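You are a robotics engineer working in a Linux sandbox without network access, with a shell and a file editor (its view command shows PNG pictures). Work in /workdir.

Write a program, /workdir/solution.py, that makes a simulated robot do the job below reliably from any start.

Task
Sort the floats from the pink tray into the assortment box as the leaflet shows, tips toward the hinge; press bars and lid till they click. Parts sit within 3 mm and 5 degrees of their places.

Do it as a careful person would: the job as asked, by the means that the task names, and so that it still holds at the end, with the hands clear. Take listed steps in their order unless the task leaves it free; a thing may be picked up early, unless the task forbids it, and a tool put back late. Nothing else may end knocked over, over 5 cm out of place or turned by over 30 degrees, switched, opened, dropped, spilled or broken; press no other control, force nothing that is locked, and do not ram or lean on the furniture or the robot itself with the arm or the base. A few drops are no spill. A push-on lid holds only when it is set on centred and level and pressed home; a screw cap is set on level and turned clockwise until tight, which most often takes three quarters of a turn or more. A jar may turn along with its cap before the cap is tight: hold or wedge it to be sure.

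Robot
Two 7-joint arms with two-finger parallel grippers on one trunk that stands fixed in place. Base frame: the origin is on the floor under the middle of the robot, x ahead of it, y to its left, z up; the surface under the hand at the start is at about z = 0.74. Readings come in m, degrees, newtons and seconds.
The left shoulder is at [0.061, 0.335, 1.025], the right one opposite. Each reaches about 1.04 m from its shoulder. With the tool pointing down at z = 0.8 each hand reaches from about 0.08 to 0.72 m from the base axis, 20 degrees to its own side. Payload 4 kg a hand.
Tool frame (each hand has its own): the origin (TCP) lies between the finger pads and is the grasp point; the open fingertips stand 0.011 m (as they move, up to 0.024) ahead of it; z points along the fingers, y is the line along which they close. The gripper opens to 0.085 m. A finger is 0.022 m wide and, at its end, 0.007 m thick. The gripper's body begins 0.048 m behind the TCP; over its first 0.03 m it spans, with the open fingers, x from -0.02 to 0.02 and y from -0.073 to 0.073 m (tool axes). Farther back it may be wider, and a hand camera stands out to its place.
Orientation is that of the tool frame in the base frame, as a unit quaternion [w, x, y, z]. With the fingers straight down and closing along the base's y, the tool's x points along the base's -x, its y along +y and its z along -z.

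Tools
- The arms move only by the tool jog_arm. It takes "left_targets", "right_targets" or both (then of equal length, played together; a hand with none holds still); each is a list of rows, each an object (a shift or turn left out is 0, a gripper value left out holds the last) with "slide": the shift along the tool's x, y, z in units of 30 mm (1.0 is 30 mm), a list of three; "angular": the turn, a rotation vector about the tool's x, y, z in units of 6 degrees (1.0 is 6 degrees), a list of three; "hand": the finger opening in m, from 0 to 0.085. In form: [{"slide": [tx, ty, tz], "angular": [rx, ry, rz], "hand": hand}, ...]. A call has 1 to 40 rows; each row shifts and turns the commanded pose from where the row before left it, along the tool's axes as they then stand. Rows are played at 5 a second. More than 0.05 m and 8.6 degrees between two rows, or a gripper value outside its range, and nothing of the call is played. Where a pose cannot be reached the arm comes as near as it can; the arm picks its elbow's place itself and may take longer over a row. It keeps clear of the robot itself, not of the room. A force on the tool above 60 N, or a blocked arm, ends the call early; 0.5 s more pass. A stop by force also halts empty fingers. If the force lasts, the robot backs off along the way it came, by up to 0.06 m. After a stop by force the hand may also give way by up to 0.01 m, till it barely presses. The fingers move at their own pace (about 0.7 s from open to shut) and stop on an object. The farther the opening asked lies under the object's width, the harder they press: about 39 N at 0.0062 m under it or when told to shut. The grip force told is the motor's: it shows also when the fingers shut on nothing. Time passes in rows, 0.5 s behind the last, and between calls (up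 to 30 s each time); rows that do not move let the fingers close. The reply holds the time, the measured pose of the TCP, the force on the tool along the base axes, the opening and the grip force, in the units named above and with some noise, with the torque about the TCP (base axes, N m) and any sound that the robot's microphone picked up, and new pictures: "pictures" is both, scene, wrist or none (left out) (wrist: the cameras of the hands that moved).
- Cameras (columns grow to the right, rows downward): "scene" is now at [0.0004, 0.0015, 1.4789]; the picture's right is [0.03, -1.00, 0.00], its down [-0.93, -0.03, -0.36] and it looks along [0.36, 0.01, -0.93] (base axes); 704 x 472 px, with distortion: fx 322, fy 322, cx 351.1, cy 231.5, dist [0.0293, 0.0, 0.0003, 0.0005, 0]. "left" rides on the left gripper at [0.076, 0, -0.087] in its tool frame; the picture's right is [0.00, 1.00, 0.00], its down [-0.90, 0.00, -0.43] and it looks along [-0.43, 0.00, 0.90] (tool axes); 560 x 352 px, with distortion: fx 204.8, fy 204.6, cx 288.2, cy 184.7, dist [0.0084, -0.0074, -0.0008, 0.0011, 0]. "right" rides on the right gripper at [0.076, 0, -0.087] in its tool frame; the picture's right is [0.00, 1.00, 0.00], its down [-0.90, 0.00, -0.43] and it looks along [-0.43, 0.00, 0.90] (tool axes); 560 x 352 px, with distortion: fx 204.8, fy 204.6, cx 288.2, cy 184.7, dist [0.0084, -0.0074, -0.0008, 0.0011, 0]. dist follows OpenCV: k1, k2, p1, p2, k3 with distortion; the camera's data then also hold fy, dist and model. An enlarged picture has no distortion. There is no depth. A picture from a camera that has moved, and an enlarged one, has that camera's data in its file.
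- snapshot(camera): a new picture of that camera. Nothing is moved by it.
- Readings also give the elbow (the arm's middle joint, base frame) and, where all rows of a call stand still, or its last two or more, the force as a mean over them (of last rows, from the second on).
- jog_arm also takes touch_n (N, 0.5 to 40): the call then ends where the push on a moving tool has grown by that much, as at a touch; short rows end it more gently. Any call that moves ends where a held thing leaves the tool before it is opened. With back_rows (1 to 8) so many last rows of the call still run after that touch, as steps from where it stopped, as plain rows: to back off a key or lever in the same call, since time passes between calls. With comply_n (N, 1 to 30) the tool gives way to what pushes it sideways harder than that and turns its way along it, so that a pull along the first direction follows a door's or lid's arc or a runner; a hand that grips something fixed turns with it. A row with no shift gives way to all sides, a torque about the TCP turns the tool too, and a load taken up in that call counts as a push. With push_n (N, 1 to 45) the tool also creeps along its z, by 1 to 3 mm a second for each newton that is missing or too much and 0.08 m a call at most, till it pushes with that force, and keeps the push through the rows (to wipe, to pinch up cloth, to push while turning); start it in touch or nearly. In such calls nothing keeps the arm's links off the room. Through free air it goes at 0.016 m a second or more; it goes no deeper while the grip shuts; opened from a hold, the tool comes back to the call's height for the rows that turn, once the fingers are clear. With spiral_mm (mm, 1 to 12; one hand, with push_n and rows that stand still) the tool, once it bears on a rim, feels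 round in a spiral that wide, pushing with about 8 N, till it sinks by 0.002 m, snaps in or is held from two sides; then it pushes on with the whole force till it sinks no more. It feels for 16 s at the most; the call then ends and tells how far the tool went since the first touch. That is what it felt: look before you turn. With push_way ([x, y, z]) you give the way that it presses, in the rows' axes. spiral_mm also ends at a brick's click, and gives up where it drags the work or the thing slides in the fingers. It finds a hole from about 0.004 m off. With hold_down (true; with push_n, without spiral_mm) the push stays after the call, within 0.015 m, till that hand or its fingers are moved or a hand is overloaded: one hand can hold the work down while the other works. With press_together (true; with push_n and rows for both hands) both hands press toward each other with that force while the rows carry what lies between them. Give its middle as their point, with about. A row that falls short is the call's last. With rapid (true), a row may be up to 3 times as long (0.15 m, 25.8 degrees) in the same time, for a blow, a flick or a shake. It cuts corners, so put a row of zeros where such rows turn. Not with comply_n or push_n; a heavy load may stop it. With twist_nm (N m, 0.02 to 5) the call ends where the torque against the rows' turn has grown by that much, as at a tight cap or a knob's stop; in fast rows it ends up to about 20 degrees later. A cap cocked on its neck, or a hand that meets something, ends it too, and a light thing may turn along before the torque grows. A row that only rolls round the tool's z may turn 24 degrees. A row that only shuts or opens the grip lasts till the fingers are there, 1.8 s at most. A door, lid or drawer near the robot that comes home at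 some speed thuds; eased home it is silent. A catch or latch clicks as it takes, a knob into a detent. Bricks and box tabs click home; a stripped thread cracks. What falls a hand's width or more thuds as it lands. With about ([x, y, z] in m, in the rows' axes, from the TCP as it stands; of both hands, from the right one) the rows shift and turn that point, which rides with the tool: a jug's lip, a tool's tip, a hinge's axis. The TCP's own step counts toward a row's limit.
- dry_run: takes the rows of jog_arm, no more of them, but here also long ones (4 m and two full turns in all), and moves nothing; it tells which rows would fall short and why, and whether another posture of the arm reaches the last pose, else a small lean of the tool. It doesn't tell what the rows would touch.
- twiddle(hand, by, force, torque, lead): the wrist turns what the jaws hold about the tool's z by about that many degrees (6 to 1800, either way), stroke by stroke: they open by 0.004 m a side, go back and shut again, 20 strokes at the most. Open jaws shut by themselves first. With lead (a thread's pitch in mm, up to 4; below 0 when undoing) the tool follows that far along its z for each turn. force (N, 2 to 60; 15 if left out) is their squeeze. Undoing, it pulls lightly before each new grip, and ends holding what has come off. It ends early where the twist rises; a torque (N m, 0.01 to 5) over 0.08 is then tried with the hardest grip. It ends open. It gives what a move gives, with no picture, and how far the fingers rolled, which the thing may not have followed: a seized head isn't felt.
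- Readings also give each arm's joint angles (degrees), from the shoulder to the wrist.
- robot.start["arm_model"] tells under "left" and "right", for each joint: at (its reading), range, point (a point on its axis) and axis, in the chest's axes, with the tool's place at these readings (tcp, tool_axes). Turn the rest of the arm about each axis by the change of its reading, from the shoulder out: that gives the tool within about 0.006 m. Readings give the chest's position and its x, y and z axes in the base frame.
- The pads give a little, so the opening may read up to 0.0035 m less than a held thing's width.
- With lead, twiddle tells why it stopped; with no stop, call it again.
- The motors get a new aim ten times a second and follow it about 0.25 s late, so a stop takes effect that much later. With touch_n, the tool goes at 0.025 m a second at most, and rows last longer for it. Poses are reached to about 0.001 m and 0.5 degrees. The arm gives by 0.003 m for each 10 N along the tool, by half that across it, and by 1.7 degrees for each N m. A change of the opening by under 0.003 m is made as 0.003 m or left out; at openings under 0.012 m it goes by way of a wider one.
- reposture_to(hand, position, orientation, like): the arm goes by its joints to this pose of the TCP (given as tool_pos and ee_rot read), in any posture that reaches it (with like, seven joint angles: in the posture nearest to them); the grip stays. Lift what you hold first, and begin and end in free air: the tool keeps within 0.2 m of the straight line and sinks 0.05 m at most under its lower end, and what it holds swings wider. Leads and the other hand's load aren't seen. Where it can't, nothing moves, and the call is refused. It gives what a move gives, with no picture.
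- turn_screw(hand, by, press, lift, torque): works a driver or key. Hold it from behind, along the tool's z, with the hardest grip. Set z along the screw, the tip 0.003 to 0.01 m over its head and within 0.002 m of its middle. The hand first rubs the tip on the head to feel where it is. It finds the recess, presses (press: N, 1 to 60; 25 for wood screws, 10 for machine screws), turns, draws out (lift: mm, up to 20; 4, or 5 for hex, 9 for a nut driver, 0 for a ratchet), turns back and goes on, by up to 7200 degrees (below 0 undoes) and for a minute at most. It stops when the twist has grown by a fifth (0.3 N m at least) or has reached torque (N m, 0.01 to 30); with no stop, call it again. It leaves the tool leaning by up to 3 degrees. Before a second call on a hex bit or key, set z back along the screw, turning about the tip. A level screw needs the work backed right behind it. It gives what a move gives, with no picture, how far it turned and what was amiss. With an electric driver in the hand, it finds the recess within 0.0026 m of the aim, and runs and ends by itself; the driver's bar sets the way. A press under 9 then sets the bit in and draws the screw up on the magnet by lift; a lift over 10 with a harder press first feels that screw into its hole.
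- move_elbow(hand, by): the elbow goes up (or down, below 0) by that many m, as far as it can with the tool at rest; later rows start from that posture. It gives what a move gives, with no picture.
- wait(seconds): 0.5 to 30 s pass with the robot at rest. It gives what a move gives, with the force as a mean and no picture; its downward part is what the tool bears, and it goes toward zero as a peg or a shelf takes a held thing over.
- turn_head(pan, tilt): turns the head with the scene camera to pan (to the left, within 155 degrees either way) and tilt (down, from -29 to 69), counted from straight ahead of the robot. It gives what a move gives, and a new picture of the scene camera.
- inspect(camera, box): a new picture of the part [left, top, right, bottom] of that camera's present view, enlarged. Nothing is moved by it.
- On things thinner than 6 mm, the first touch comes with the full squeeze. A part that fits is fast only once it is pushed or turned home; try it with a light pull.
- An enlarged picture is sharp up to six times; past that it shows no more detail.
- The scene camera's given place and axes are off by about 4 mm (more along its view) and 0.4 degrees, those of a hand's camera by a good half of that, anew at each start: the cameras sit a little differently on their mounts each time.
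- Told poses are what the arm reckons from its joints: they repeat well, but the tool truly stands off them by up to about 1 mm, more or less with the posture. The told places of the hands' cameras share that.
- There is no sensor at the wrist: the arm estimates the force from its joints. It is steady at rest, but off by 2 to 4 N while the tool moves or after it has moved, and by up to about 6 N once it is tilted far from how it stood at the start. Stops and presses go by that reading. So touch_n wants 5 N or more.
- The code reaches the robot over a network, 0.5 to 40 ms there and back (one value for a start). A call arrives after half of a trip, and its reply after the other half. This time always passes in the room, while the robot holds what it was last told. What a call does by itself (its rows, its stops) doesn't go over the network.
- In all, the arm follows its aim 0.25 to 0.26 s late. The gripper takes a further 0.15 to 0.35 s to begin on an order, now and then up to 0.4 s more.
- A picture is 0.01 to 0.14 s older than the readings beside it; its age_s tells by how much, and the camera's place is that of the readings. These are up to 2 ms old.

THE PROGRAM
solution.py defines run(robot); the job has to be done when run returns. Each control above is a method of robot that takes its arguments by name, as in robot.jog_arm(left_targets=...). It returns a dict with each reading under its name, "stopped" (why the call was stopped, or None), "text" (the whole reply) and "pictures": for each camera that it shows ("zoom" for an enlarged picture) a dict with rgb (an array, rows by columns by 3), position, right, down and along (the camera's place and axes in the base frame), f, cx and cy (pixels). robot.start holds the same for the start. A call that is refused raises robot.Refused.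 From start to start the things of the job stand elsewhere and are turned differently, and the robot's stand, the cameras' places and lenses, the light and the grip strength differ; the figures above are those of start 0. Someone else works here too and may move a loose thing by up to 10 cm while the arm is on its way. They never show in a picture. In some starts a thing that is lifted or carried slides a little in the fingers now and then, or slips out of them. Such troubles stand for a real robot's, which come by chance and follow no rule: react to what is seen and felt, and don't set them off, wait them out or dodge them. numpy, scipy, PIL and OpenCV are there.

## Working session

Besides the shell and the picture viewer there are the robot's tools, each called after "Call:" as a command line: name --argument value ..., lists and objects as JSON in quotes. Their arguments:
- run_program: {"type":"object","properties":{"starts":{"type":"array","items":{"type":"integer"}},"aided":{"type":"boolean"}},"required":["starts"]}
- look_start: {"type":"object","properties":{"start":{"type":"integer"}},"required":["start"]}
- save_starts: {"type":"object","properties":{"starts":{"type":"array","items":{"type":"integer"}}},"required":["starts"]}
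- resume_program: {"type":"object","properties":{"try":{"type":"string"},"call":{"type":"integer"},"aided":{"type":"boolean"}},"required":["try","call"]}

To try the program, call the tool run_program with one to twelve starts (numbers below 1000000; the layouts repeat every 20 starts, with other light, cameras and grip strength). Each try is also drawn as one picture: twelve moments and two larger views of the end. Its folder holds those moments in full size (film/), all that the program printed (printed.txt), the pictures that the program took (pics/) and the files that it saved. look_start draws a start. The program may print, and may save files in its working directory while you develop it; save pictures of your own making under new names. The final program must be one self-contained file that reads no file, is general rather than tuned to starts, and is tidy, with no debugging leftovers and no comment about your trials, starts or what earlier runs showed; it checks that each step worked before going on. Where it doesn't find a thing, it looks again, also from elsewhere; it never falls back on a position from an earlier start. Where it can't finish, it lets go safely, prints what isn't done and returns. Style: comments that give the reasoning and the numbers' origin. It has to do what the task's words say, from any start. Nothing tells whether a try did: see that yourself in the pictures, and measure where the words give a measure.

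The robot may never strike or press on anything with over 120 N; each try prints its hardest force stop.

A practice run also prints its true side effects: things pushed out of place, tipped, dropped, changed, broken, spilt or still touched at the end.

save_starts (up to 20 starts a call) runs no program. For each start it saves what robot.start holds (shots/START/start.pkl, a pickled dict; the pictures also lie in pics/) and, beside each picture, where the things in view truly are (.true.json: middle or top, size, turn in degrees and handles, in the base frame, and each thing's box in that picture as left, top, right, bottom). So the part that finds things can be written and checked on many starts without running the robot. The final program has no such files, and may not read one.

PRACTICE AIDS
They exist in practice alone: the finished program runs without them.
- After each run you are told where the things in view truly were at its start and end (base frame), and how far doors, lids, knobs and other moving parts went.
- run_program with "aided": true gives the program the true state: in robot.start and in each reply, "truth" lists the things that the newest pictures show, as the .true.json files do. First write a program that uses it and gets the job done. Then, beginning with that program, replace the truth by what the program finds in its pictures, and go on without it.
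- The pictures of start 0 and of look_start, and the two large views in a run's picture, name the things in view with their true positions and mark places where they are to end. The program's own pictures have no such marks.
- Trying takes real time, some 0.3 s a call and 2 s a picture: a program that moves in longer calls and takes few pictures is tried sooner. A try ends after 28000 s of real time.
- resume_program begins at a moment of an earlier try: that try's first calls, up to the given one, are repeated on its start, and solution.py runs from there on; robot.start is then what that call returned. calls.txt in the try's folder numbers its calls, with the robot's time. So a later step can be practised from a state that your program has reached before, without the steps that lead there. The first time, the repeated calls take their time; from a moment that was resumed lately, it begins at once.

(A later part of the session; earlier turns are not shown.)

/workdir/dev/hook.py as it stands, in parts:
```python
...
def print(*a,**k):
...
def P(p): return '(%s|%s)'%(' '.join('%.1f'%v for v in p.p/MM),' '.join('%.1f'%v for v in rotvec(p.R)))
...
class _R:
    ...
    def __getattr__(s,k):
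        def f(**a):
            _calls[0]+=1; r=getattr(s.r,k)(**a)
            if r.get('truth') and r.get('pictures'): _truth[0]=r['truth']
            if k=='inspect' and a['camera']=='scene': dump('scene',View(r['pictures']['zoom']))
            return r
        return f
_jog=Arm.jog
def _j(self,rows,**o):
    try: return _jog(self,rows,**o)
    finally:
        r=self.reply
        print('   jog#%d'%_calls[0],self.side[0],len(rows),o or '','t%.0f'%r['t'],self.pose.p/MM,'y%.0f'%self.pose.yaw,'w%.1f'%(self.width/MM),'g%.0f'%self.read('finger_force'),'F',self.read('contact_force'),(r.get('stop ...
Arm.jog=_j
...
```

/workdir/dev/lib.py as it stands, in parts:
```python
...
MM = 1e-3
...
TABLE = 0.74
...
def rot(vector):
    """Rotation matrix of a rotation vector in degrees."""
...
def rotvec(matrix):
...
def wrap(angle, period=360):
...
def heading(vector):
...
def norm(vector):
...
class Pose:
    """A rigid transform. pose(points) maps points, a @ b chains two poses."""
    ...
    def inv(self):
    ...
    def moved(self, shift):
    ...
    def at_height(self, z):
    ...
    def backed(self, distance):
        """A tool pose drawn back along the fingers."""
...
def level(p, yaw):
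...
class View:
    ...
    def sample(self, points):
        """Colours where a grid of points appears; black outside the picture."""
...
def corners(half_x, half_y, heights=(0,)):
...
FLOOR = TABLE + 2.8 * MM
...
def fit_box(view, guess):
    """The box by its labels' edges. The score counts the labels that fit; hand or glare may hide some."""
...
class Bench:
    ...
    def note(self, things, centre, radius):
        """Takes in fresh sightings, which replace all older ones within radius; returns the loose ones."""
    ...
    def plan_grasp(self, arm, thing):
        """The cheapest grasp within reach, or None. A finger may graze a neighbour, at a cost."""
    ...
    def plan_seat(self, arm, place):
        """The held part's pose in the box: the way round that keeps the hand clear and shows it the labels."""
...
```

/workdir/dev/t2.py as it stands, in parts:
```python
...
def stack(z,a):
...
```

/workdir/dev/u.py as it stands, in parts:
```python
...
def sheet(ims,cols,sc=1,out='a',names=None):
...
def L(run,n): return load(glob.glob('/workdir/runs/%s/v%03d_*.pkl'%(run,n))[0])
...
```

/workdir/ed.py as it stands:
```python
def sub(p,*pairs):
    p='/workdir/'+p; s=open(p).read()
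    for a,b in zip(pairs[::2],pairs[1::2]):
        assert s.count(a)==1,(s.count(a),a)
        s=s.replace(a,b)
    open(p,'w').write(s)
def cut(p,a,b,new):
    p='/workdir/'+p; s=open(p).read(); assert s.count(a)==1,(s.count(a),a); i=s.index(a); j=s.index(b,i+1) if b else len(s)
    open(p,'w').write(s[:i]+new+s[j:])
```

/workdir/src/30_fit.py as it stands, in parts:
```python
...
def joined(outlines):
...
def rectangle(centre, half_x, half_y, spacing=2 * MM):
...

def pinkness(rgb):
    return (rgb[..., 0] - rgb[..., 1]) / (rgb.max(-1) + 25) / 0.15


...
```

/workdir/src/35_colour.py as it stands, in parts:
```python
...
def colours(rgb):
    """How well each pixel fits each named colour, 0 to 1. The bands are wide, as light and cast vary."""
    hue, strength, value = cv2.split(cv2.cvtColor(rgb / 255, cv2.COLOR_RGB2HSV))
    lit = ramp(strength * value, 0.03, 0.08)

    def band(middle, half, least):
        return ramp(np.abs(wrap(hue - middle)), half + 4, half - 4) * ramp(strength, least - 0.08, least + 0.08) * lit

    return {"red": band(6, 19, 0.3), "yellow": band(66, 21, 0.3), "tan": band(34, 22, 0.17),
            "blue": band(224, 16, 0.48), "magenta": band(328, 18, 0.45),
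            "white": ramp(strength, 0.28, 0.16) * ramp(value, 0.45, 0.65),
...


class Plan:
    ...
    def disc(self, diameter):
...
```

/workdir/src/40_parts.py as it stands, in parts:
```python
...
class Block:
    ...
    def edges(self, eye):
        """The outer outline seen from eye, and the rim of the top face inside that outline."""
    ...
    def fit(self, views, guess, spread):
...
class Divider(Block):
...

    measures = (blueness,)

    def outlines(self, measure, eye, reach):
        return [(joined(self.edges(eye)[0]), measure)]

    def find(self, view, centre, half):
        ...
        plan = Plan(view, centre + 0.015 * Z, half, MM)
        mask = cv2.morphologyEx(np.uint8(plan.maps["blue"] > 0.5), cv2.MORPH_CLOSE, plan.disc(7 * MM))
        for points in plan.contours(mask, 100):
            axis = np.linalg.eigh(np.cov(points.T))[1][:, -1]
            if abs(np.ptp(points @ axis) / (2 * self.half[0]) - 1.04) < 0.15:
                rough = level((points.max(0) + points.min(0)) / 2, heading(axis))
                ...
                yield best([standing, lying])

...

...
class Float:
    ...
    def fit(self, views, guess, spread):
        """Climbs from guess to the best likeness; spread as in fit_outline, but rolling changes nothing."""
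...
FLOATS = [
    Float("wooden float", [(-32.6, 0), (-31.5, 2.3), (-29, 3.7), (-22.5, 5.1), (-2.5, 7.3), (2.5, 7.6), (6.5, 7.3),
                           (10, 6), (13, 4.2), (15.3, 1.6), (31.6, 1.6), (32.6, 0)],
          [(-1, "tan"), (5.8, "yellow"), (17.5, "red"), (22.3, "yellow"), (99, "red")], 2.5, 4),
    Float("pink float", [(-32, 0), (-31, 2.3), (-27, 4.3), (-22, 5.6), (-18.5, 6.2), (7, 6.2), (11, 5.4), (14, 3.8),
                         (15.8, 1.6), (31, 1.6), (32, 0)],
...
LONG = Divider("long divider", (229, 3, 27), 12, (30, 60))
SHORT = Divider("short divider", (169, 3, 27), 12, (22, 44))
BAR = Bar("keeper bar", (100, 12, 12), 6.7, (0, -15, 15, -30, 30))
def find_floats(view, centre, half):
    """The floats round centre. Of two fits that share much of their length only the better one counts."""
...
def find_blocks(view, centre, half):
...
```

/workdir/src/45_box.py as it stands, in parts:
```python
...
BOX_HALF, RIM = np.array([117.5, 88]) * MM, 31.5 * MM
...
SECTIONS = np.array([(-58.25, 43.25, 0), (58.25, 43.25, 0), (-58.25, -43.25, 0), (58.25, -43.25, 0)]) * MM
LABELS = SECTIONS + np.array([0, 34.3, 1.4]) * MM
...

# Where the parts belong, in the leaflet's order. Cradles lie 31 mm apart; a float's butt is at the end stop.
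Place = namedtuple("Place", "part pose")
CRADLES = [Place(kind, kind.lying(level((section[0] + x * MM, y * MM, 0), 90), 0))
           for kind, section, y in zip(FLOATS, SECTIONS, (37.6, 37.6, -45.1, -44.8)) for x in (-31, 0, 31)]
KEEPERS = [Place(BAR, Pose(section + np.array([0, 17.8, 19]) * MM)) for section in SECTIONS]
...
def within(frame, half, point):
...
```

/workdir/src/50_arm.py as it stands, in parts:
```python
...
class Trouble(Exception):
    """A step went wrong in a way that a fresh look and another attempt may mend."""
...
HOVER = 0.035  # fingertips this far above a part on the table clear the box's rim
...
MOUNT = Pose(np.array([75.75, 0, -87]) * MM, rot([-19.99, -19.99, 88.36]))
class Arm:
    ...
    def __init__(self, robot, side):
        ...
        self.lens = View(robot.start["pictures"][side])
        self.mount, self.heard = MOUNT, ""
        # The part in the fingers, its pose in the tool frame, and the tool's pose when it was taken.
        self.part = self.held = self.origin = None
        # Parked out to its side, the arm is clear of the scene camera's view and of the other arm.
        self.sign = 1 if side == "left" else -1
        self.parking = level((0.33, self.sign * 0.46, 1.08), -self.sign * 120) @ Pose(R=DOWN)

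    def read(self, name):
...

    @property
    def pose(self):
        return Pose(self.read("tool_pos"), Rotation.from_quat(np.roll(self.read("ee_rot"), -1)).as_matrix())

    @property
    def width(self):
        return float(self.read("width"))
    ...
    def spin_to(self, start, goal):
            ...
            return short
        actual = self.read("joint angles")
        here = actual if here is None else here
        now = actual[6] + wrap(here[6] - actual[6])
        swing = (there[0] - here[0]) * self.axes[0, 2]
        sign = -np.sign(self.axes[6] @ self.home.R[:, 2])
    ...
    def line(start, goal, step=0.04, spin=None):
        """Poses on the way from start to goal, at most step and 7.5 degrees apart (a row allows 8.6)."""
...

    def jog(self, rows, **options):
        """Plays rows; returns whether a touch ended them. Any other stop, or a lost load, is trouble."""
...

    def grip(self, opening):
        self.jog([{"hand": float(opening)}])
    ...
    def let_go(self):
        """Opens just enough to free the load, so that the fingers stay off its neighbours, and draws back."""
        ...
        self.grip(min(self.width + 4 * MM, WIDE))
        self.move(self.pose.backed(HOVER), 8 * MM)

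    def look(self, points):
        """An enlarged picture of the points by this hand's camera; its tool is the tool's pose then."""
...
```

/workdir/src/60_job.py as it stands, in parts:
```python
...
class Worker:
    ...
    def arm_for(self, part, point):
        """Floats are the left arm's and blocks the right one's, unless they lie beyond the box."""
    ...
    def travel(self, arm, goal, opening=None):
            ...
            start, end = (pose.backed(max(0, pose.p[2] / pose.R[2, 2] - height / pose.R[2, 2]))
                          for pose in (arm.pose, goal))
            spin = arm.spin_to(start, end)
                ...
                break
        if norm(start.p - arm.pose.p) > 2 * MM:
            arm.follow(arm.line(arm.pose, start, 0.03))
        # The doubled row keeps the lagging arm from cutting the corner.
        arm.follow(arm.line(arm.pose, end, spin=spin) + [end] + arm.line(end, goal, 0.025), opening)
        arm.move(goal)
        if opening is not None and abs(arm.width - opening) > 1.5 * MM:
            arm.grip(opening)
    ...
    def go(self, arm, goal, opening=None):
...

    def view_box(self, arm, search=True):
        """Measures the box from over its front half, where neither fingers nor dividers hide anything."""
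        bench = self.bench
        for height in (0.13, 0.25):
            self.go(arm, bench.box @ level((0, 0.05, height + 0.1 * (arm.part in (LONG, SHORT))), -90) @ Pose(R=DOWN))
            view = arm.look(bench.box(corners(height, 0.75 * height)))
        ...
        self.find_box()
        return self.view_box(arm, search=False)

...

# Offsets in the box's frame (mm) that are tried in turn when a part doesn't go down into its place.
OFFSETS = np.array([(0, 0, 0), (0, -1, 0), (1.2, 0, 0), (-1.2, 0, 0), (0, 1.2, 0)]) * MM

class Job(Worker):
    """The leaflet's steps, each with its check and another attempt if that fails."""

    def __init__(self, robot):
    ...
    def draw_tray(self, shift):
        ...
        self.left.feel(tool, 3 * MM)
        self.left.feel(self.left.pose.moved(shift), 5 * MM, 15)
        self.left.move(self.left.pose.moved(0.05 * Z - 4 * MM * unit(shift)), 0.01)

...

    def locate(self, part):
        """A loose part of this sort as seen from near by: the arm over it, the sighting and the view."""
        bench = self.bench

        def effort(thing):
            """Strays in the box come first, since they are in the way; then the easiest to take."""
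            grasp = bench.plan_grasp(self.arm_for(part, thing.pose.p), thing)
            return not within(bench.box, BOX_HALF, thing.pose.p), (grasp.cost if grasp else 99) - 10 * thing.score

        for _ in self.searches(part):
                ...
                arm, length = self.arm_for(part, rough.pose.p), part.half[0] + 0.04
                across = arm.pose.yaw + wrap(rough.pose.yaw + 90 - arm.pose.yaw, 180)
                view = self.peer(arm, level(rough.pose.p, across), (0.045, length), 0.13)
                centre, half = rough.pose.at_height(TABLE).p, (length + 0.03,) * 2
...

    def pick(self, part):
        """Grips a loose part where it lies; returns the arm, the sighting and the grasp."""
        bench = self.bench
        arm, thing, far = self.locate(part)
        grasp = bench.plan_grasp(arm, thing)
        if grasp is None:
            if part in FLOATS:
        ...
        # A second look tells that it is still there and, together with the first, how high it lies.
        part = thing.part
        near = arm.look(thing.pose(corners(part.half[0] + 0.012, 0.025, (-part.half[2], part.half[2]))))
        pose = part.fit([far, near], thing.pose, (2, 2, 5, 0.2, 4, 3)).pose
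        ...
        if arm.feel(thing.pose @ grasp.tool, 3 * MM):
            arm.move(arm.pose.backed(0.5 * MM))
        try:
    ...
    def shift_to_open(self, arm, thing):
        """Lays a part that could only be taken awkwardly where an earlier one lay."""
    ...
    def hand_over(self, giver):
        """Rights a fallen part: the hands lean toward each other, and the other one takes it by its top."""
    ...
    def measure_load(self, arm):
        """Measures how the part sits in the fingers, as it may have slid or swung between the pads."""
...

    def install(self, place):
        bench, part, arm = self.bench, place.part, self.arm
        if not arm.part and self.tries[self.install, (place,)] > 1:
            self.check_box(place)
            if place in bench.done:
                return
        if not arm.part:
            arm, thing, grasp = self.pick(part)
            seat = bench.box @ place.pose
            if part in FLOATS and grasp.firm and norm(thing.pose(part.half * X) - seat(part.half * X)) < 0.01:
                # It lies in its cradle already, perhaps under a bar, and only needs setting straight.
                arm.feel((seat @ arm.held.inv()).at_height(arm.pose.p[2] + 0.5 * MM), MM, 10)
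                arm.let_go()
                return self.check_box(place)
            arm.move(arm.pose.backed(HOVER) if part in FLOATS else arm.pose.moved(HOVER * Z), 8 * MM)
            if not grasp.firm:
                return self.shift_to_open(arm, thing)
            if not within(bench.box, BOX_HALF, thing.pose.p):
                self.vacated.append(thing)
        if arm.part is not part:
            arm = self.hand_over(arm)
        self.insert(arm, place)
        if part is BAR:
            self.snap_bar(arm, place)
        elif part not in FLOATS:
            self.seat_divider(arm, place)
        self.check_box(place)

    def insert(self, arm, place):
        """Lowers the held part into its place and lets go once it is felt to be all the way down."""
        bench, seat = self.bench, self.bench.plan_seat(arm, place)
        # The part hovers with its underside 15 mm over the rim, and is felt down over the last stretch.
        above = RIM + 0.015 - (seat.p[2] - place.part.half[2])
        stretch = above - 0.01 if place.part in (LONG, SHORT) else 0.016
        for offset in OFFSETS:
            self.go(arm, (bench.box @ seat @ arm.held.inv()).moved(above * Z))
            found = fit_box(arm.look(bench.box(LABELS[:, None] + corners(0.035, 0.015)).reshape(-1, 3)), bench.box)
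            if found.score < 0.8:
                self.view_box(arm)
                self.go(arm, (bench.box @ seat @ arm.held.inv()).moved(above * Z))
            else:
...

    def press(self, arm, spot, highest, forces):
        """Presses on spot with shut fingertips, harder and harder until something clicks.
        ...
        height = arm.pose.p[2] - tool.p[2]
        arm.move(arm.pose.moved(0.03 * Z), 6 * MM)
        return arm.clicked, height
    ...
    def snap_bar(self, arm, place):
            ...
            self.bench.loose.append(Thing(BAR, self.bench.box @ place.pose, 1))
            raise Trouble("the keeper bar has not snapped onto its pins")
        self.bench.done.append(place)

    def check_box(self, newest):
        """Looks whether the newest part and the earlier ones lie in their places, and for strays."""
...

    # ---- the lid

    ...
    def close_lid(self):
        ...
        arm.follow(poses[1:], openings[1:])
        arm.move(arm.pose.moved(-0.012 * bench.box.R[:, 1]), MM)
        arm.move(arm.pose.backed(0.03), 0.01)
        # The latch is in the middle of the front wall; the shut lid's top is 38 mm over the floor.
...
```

View /workdir/runs/014_start2/film.png

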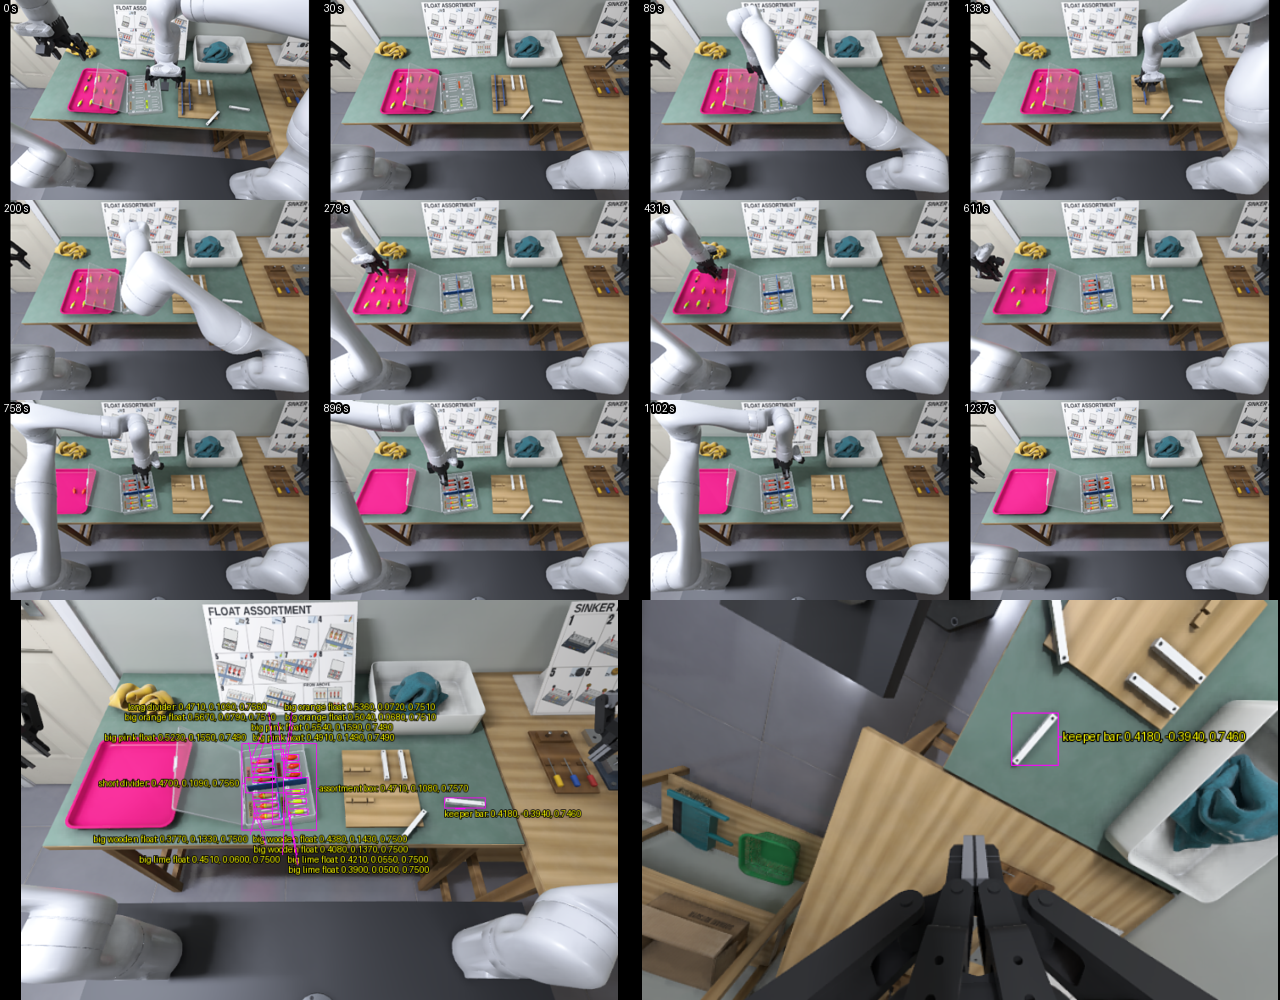

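```bash
cd /workdir/dev && cat > t.py <<'E'
from u import *
v=L('014_start0',6); b=[q for q in v.truth if 'box' in q['name']][0]; box=fit_box(v,level((*b['centre'][:2],FLOOR),b['yaw'])).pose
i,j=np.mgrid[:900,:1200]
pts=box(np.stack([(j-600)*2e-4,(450-i)*2e-4,0*i+.0055],-1)); im=v.sample(pts); im[::50,::5]=(0,255,255)
sheet([im],1,1)
E
python3 t.py; ls ../runs | head -20; ls ../runs/003*/pics ../runs/00[12]*/pics 2>/dev/null| head -40; ls ../pics
```

```text
002_start1
003_start6
004_start6
005_start0
006_start11
007_start0
007_start1
007_start10
007_start13
007_start14
007_start15
007_start19
007_start2
007_start3
007_start4
007_start7
007_start8
008_start0
009_start0
009_start2
../runs/002_start1/pics:
000_left.json
000_left.png
000_right.json
000_right.png
000_scene.json
000_scene.png

../runs/003_start6/pics:
000_left.json
000_left.png
000_right.json
000_right.png
000_scene.json
000_scene.png
002_scene.json
002_scene.png
004_right.json
004_right.png
005_zoom.json
005_zoom.png
006_zoom.json
006_zoom.png
007_zoom.json
007_zoom.png
008_zoom.json
008_zoom.png
009_zoom.json
009_zoom.png
010_zoom.json
010_zoom.png
011_zoom.json
011_zoom.png
012_zoom.json
012_zoom.png
013_zoom.json
013_zoom.png
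a.png
b.png
g1_20.png
g1_85.png
g2_20.png
g2_85.png
leaflet.png
m0.png
m1.png
```

View /workdir/pics/a.png

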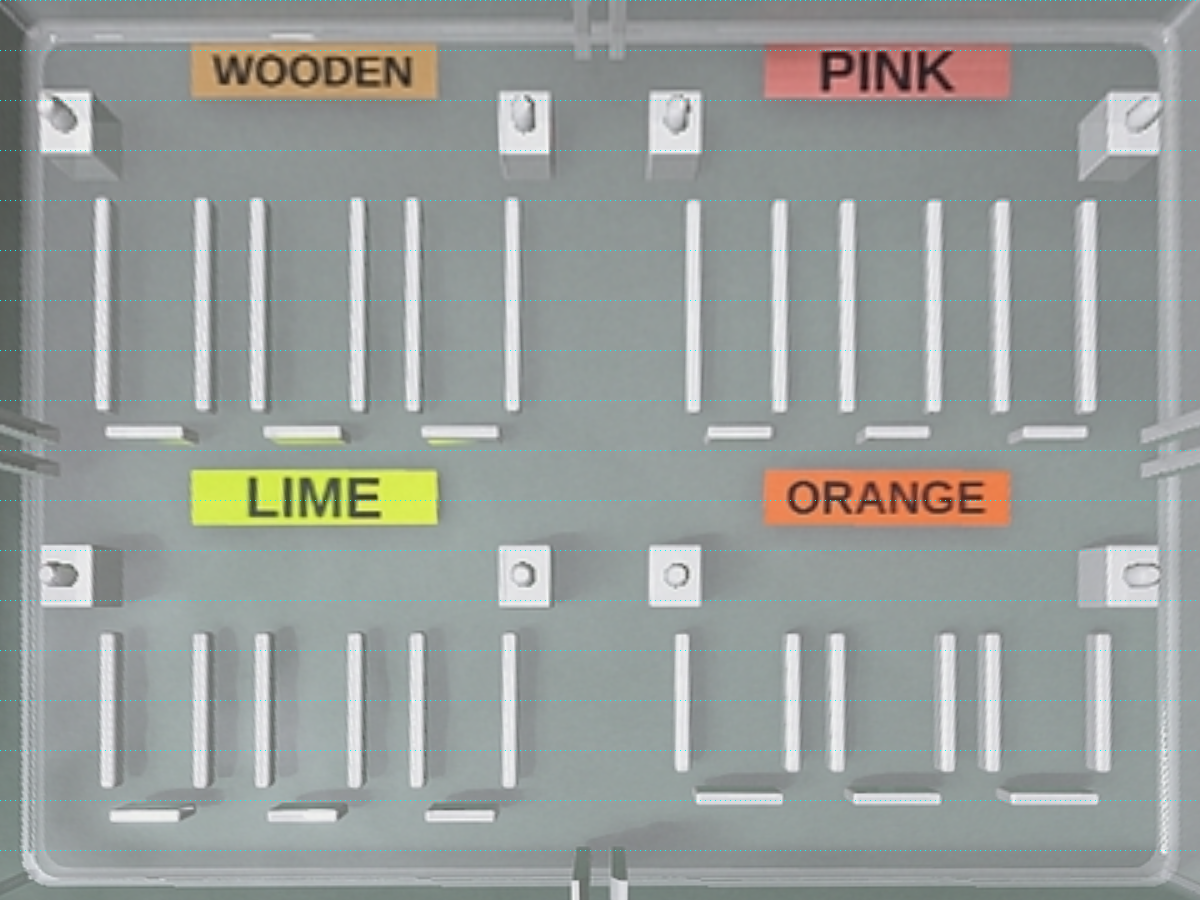

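```bash
cd /workdir && cat > e.py <<'E'
from ed import *
sub('src/45_box.py',"(37.6, 37.6, -45.1, -44.8)","(38.2, 37.8, -43.8, -43)","Cradles lie 31 mm apart; a float's butt is at the end stop.","Cradles lie 31 mm apart; a float's butt stays\n# nearly 2 mm off the end stop, so that it can't come to rest on top of it.")
sub('src/30_fit.py','''def pinkness''','''def bright_blueness(rgb):
    return (rgb[..., 2] - rgb[..., 0]).clip(0) / 25


def pinkness''')
sub('src/35_colour.py','band(224, 16, 0.48)','band(224, 16, 0.42)')
sub('src/40_parts.py','''    measures = (blueness,)

    def outlines(self, measure, eye, reach):
        return [(joined(self.edges(eye)[0]), measure)]
''','''    measures = (blueness, bright_blueness)

    def outlines(self, measure, eye, reach):
        """Its whole outline, or just its top: a side in the shade looks as black as the shadow under it."""
        top = rectangle(self.half[2] * Z, *self.half[:2])
        return [(joined(self.edges(eye)[0]) if measure is blueness else top, measure)]
''','''cv2.morphologyEx(np.uint8(plan.maps["blue"] > 0.5), cv2.MORPH_CLOSE, plan.disc(7 * MM))''','''cv2.dilate(np.uint8(plan.maps["blue"] > 0.5), plan.disc(7 * MM))  # bridges the notch''',"- 1.04) < 0.15","- 1.08) < 0.15")
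sub('src/50_arm.py','''        self.mount, self.heard = MOUNT, ""
''','''        self.mount, self.heard = MOUNT, ""
        self.aim = self.pose  # the commanded pose, from which rows count
''','''is clear of the scene camera's view and of the other arm.
''','''is clear of the scene camera's view and of the other arm. Nearer to
        # the shoulder the upper arm would stand upright, where it is free to swivel into odd postures.
''','(0.33, self.sign * 0.46, 1.08)','(0.4, self.sign * 0.55, 1.06)',
'''    @property
    def width(self):''','''    @property
    def joints(self):
        return self.read("joint angles")

    @property
    def width(self):''','''        actual = self.read("joint angles")
        here = actual if here is None else here
        now = actual[6] + wrap(here[6] - actual[6])
''','''        here = self.joints if here is None else here
        now = self.joints[6] + wrap(here[6] - self.joints[6])
''')
cut('src/50_arm.py','    def jog(self','    def grip(self','''    def rebase(self):
        """Counts further rows from the measured pose. A turn within the arm's own accuracy is ignored."""
        turned = norm(rotvec(self.aim.R.T @ self.pose.R)) > 0.7
        self.aim = self.pose if turned else Pose(self.pose.p, self.aim.R)

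    def jog(self, rows, **options):
        """Plays rows; returns whether a touch ended them. Any other stop, or a lost load, is trouble."""
        self.reply = self.robot.jog_arm(**{f"{self.side}_targets": rows}, **options)
        self.heard += str(self.reply.get("heard") or "")
        for row in rows:
            self.aim = self.aim @ Pose(np.multiply(row.get("slide", 0 * X), 0.03), rot(np.multiply(row.get("angular", 0 * X), 6)))
        if self.reply["stopped"] or norm(self.pose.p - self.aim.p) > 5 * MM:
            self.rebase()
        if self.part and self.width < self.part.squeeze + 0.7 * MM:
            part, self.part = self.part, None
            raise Trouble(f"the {part.name} is not between the fingers")
        if self.reply["stopped"] and "touch_n" not in options:
            raise Trouble(f"the {self.side} arm was stopped: {self.reply['stopped']}")
        return bool(self.reply["stopped"])

    def follow(self, poses, opening=None, **options):
        """Plays the poses as rows; opening is one value or one for each."""
        for first in range(0, len(poses), 40):
            way = [self.aim] + poses[first:first + 40]
            steps = [a.inv() @ b for a, b in zip(way, way[1:])]
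            rows = [{"slide": (s.p / 0.03).tolist(), "angular": (rotvec(s.R) / 6).tolist()} for s in steps]
            if opening is not None:
                for row, value in zip(rows, np.broadcast_to(opening, len(poses))[first:]):
                    row["hand"] = float(value)
            if self.jog(rows, **options):
                return True
        return False

    def settle(self, goal, within=1.5 * MM):
        """Makes up for what is missing to goal, as when joints stick or the arm was sprung by a push."""
        for _ in range(3):
            if norm(self.pose.p - goal.p) > within:
                self.rebase()
                self.follow(self.line(self.aim, goal) + [goal])
        if norm(self.pose.p - goal.p) > 2.5 * MM:
            raise Trouble(f"the {self.side} arm does not reach {goal.p.round(2)}")

    def move(self, goal, step=0.04):
        self.follow(self.line(self.aim, goal, step))
        self.settle(goal)

    def feel(self, goal, step=2 * MM, force=6):
        """Moves toward goal until something is touched. Short rows keep the late stop gentle."""
        return self.follow(self.line(self.aim, goal, step), touch_n=force)

    def raise_elbow(self):
        """The elbow drifts sideways as the hand turns; left alone, it takes the shoulder to its stop."""
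        if abs(self.joints[2]) > 30:
            self.reply = self.robot.move_elbow(hand=self.side, by=0.2)

''')
sub('src/50_arm.py','self.move(self.pose.backed(HOVER), 8 * MM)','self.move(self.aim.backed(HOVER), 8 * MM)')
sub('src/60_job.py','''for pose in (arm.pose, goal))''','''for pose in (arm.aim, goal))''',
'''        if norm(start.p - arm.pose.p) > 2 * MM:
            arm.follow(arm.line(arm.pose, start, 0.03))
        # The doubled row keeps the lagging arm from cutting the corner.
        arm.follow(arm.line(arm.pose, end, spin=spin) + [end] + arm.line(end, goal, 0.025), opening)
        arm.move(goal)
''','''        if norm(start.p - arm.aim.p) > 2 * MM:
            arm.follow(arm.line(arm.aim, start, 0.03))
        arm.raise_elbow()
        # The doubled row keeps the lagging arm from cutting the corner.
        arm.follow(arm.line(arm.aim, end, spin=spin) + [end] + arm.line(end, goal, 0.025), opening)
        arm.settle(goal)
''','self.left.feel(self.left.pose.moved(shift)','self.left.feel(self.left.aim.moved(shift)','self.left.move(self.left.pose.moved(0.05','self.left.move(self.left.aim.moved(0.05',
'''    def view_box(self, arm, search=True):
        """Measures the box from over its front half, where neither fingers nor dividers hide anything."""''','''    def view_box(self, arm, x=0, search=True):
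        """Measures the box from over its front half at x, where neither fingers nor dividers hide anything."""''',
'level((0, 0.05, height + 0.1','level((x, 0.05, height + 0.1','return self.view_box(arm, search=False)','return self.view_box(arm, x, search=False)',
'''    def locate(self, part):
        """A loose part of this sort as seen from near by: the arm over it, the sighting and the view."""
        bench = self.bench
''','''    def locate(self, place):
        """A loose part for this place as seen from near by: the arm over it, the sighting and the view."""
        bench, part = self.bench, place.part
''','''            grasp = bench.plan_grasp(self.arm_for(part, thing.pose.p), thing)
            return not within(bench.box, BOX_HALF, thing.pose.p), (grasp.cost if grasp else 99) - 10 * thing.score
''','''            if within(bench.box, BOX_HALF, thing.pose.p):
                return 0, norm(thing.pose.p - bench.box(place.pose.p))
            grasp = bench.plan_grasp(self.arm_for(part, thing.pose.p), thing)
            return 1, (grasp.cost if grasp else 99) - 10 * thing.score
''','''                across = arm.pose.yaw + wrap(rough.pose.yaw + 90 - arm.pose.yaw, 180)
''','''                # From its side its height and slope show; of the two sides, the one that turns the wrist less.
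                outward = heading(rough.pose.p - arm.pivots[0])
                across = outward + wrap(rough.pose.yaw + 90 - outward, 180)
''','''    def pick(self, part):
        """Grips a loose part where it lies; returns the arm, the sighting and the grasp."""
        bench = self.bench
        arm, thing, far = self.locate(part)
        grasp = bench.plan_grasp(arm, thing)
''','''    def pick(self, place):
        """Grips a loose part for this place where it lies; returns the arm, the sighting and the grasp."""
        bench = self.bench
        arm, thing, far = self.locate(place)
        part, grasp = thing.part, bench.plan_grasp(arm, thing)
''','''        part = thing.part
        near =''','''        near =''','arm.move(arm.pose.backed(0.5 * MM))','arm.move(arm.aim.backed(0.5 * MM))',
'arm.move(arm.pose.moved(0.03 * Z), 6 * MM)','arm.move(arm.aim.moved(0.03 * Z), 6 * MM)',
'arm.move(arm.pose.moved(-0.012','arm.move(arm.aim.moved(-0.012','arm.move(arm.pose.backed(0.03), 0.01)','arm.move(arm.aim.backed(0.03), 0.01)')
cut('src/60_job.py','# Offsets in the box','\n\nclass Job','''# Offsets in the box's frame that are tried in turn where a part catches; the notches have 1 mm of play.
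OFFSETS = [size * MM * way for size in (0.7, 1.4) for way in (-Y, X, -X, Y)]
''')
cut('src/60_job.py','    def install(self','    def press(self','''    def install(self, place):
        bench, part, arm = self.bench, place.part, self.arm
        if not arm.part and self.tries[self.install, (place,)] > 1:
            self.check_box(place, strays=True)
            if place in bench.done:
                return
        if not arm.part:
            arm, thing, grasp = self.pick(place)
            seat = bench.box @ place.pose
            if part in FLOATS and grasp.firm and norm(thing.pose(part.half * X) - seat(part.half * X)) < 0.01:
                # It lies in its cradle already, perhaps under a bar, and only needs setting straight.
                self.measure_load(arm)
                arm.feel((seat @ arm.held.inv()).at_height(arm.aim.p[2] + 0.5 * MM), MM, 10)
                arm.let_go()
                return self.check_box(place)
            arm.move(arm.aim.backed(HOVER) if part in FLOATS else arm.aim.moved(HOVER * Z), 8 * MM)
            if not grasp.firm:
                return self.shift_to_open(arm, thing)
            if not within(bench.box, BOX_HALF, thing.pose.p):
                self.vacated.append(thing)
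        if arm.part is not part:
            arm = self.hand_over(arm)
        self.insert(arm, place)
        if part in FLOATS:
            return self.check_box(place)
        (self.snap_bar if part is BAR else self.seat_divider)(arm, place)
        bench.done.append(place)
        if part is BAR:
            self.check_box(place)

    def insert(self, arm, place):
        """Lowers the held part into its place and lets go once it is felt to be all the way down."""
        bench, seat = self.bench, self.bench.plan_seat(arm, place)
        # The part hovers with its underside 15 mm over the rim, and is aimed finely just over its guides.
        above = RIM + 0.015 - (seat.p[2] - place.part.half[2])
        stretch = above - 0.011 if place.part in (LONG, SHORT) else 0.012
        self.go(arm, (bench.box @ seat @ arm.held.inv()).moved(above * Z))
        found = fit_box(arm.look(bench.box(LABELS[:, None] + corners(0.035, 0.015)).reshape(-1, 3)), bench.box)
        if found.score < 0.8:
            self.view_box(arm)
            self.go(arm, (bench.box @ seat @ arm.held.inv()).moved(above * Z))
        else:
            bench.box = found.pose
        self.measure_load(arm)
        goal = bench.box @ seat @ arm.held.inv()
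        arm.move(goal.moved(above * Z), 5 * MM)
        if not arm.feel(goal.moved(stretch * Z), 4 * MM):
            arm.settle(goal.moved(stretch * Z), 0.3 * MM)
        if not self.feel_down(arm, goal):
            arm.move(arm.aim.at_height(goal.p[2] + above), 8 * MM)
            raise Trouble(f"the {place.part.name} does not go down into its place")
        arm.let_go()

    def feel_down(self, arm, goal):
        """Where the part catches, tries a little to each side, and goes on from where it got deeper."""
        aim, lowest = goal, np.inf
        while True:
            touched = arm.feel(aim.moved(-0.5 * MM * Z), 1.5 * MM)
            height = arm.pose.p[2] - goal.p[2]
            # Fingertips on a cradle's ribs stop it up to 3 mm high; a bar on its pins' tops stands 7 mm high.
            if height < 4.5 * MM or not touched:
                return True
            if height < lowest - 3 * MM:
                lowest, centre, offsets = height, aim, list(OFFSETS)
            if not offsets:
                return False
            aim = centre.moved(self.bench.box.R @ offsets.pop(0))
            lifted = aim.moved((height + 2.5 * MM) * Z)
            arm.follow([arm.aim.moved(2.5 * MM * Z), lifted, lifted])
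            arm.settle(lifted, 0.3 * MM)

''')
sub('src/60_job.py','''            raise Trouble("the keeper bar has not snapped onto its pins")
        self.bench.done.append(place)
''','''            raise Trouble("the keeper bar has not snapped onto its pins")
''')
cut('src/60_job.py','    def check_box(self','    # ---- the lid','''    def check_box(self, newest, strays=False):
        """Looks whether the floats on the newest part's side lie in their places, and for strays.

        The view is from over that side, since a float's slope would else pass for a turn.
        """
        bench, side = self.bench, np.sign(newest.pose.p[0])
        view = self.view_box(self.arm, side * SECTIONS[1, 0])
        for place in [place for place in CRADLES if place in bench.done + [newest] and place.pose.p[0] * side > 0]:
            seat = bench.box @ place.pose
            found = place.part.fit([view], seat, (2, 1.5, 0, 0, 0, 4))
            error = seat.inv() @ found.pose
            # The task allows 3 mm and 5 degrees. A margin is kept, unless setting it straight did not help.
            # Farther than 2 mm back, its butt lies on the end stop.
            leeway = 0.7 if self.tries[self.install, (place,)] < 3 else 1
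            off = max(norm(error.p) / (3 * MM), -error.p[0] / (2 * MM), abs(error.yaw) / 5)
            good = bool(found.score > 0.5 and off < leeway)
            bench.done = [other for other in bench.done if other is not place] + [place] * good
            strays = strays or not good
        if strays:
            centre = bench.box.at_height(TABLE).p
            bench.note(find_floats(view, centre, (0.13, 0.13)) + find_blocks(view, centre, (0.15, 0.15)), centre, 0)

''')
sub('dev/hook.py',"'F',self.read('contact_force'),","'F',self.read('contact_force'),'j',self.joints[[0,1,2,6]].astype(int),")
sub('dev/hook.py',"            return r\n        return f","            if k=='move_elbow': print('   elbow',r[a['hand']+'_joint angles'],r[a['hand']+'_tool_pos'],r['t'])\n            return r\n        return f")
E
python3 e.py && ./mk.sh dev/hook.py && cd dev && cat > t.py <<'E'
from u import *
for r,n in [('014_start0',n) for n in (3,7,11,16,20)]+[('014_start2',n) for n in (18,24)]:
    v=L(r,n); c=np.array([.45,-.1,TABLE])
    print(n,[(t.part.name[:5],bool(t.part.fallen),P(t.pose),round(float(t.score),2)) for t in find_blocks(v,c,(.18,.18)) if 'div' in t.part.name])
E
python3 t.py
```

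```text
3 [('long ', True, '(416.1 -95.2 757.4|0.6 0.0 179.7)', 0.8), ('short', True, '(416.1 -135.1 757.2|0.6 0.0 179.7)', 0.98)]
7 [('long ', True, '(422.6 -95.0 762.0|-0.0 -0.0 -180.0)', 1.0), ('short', True, '(422.5 -134.9 761.7|-0.0 -0.0 -180.0)', 1.0)]
11 [('long ', True, '(422.7 -95.0 761.8|-0.0 0.0 -180.0)', 0.98), ('short', True, '(422.6 -135.2 761.5|0.0 -0.0 179.9)', 0.98)]
16 [('short', True, '(422.5 -135.6 761.6|-0.1 -0.0 -179.9)', 1.0)]
20 [('short', True, '(422.5 -135.4 761.8|0.1 -0.0 179.9)', 0.97)]
18 [('short', True, '(471.6 -133.8 761.3|-0.1 -0.0 -179.9)', 1.0)]
24 [('short', True, '(473.6 -136.7 767.8|-2.8 0.1 -176.5)', 0.95)]
```

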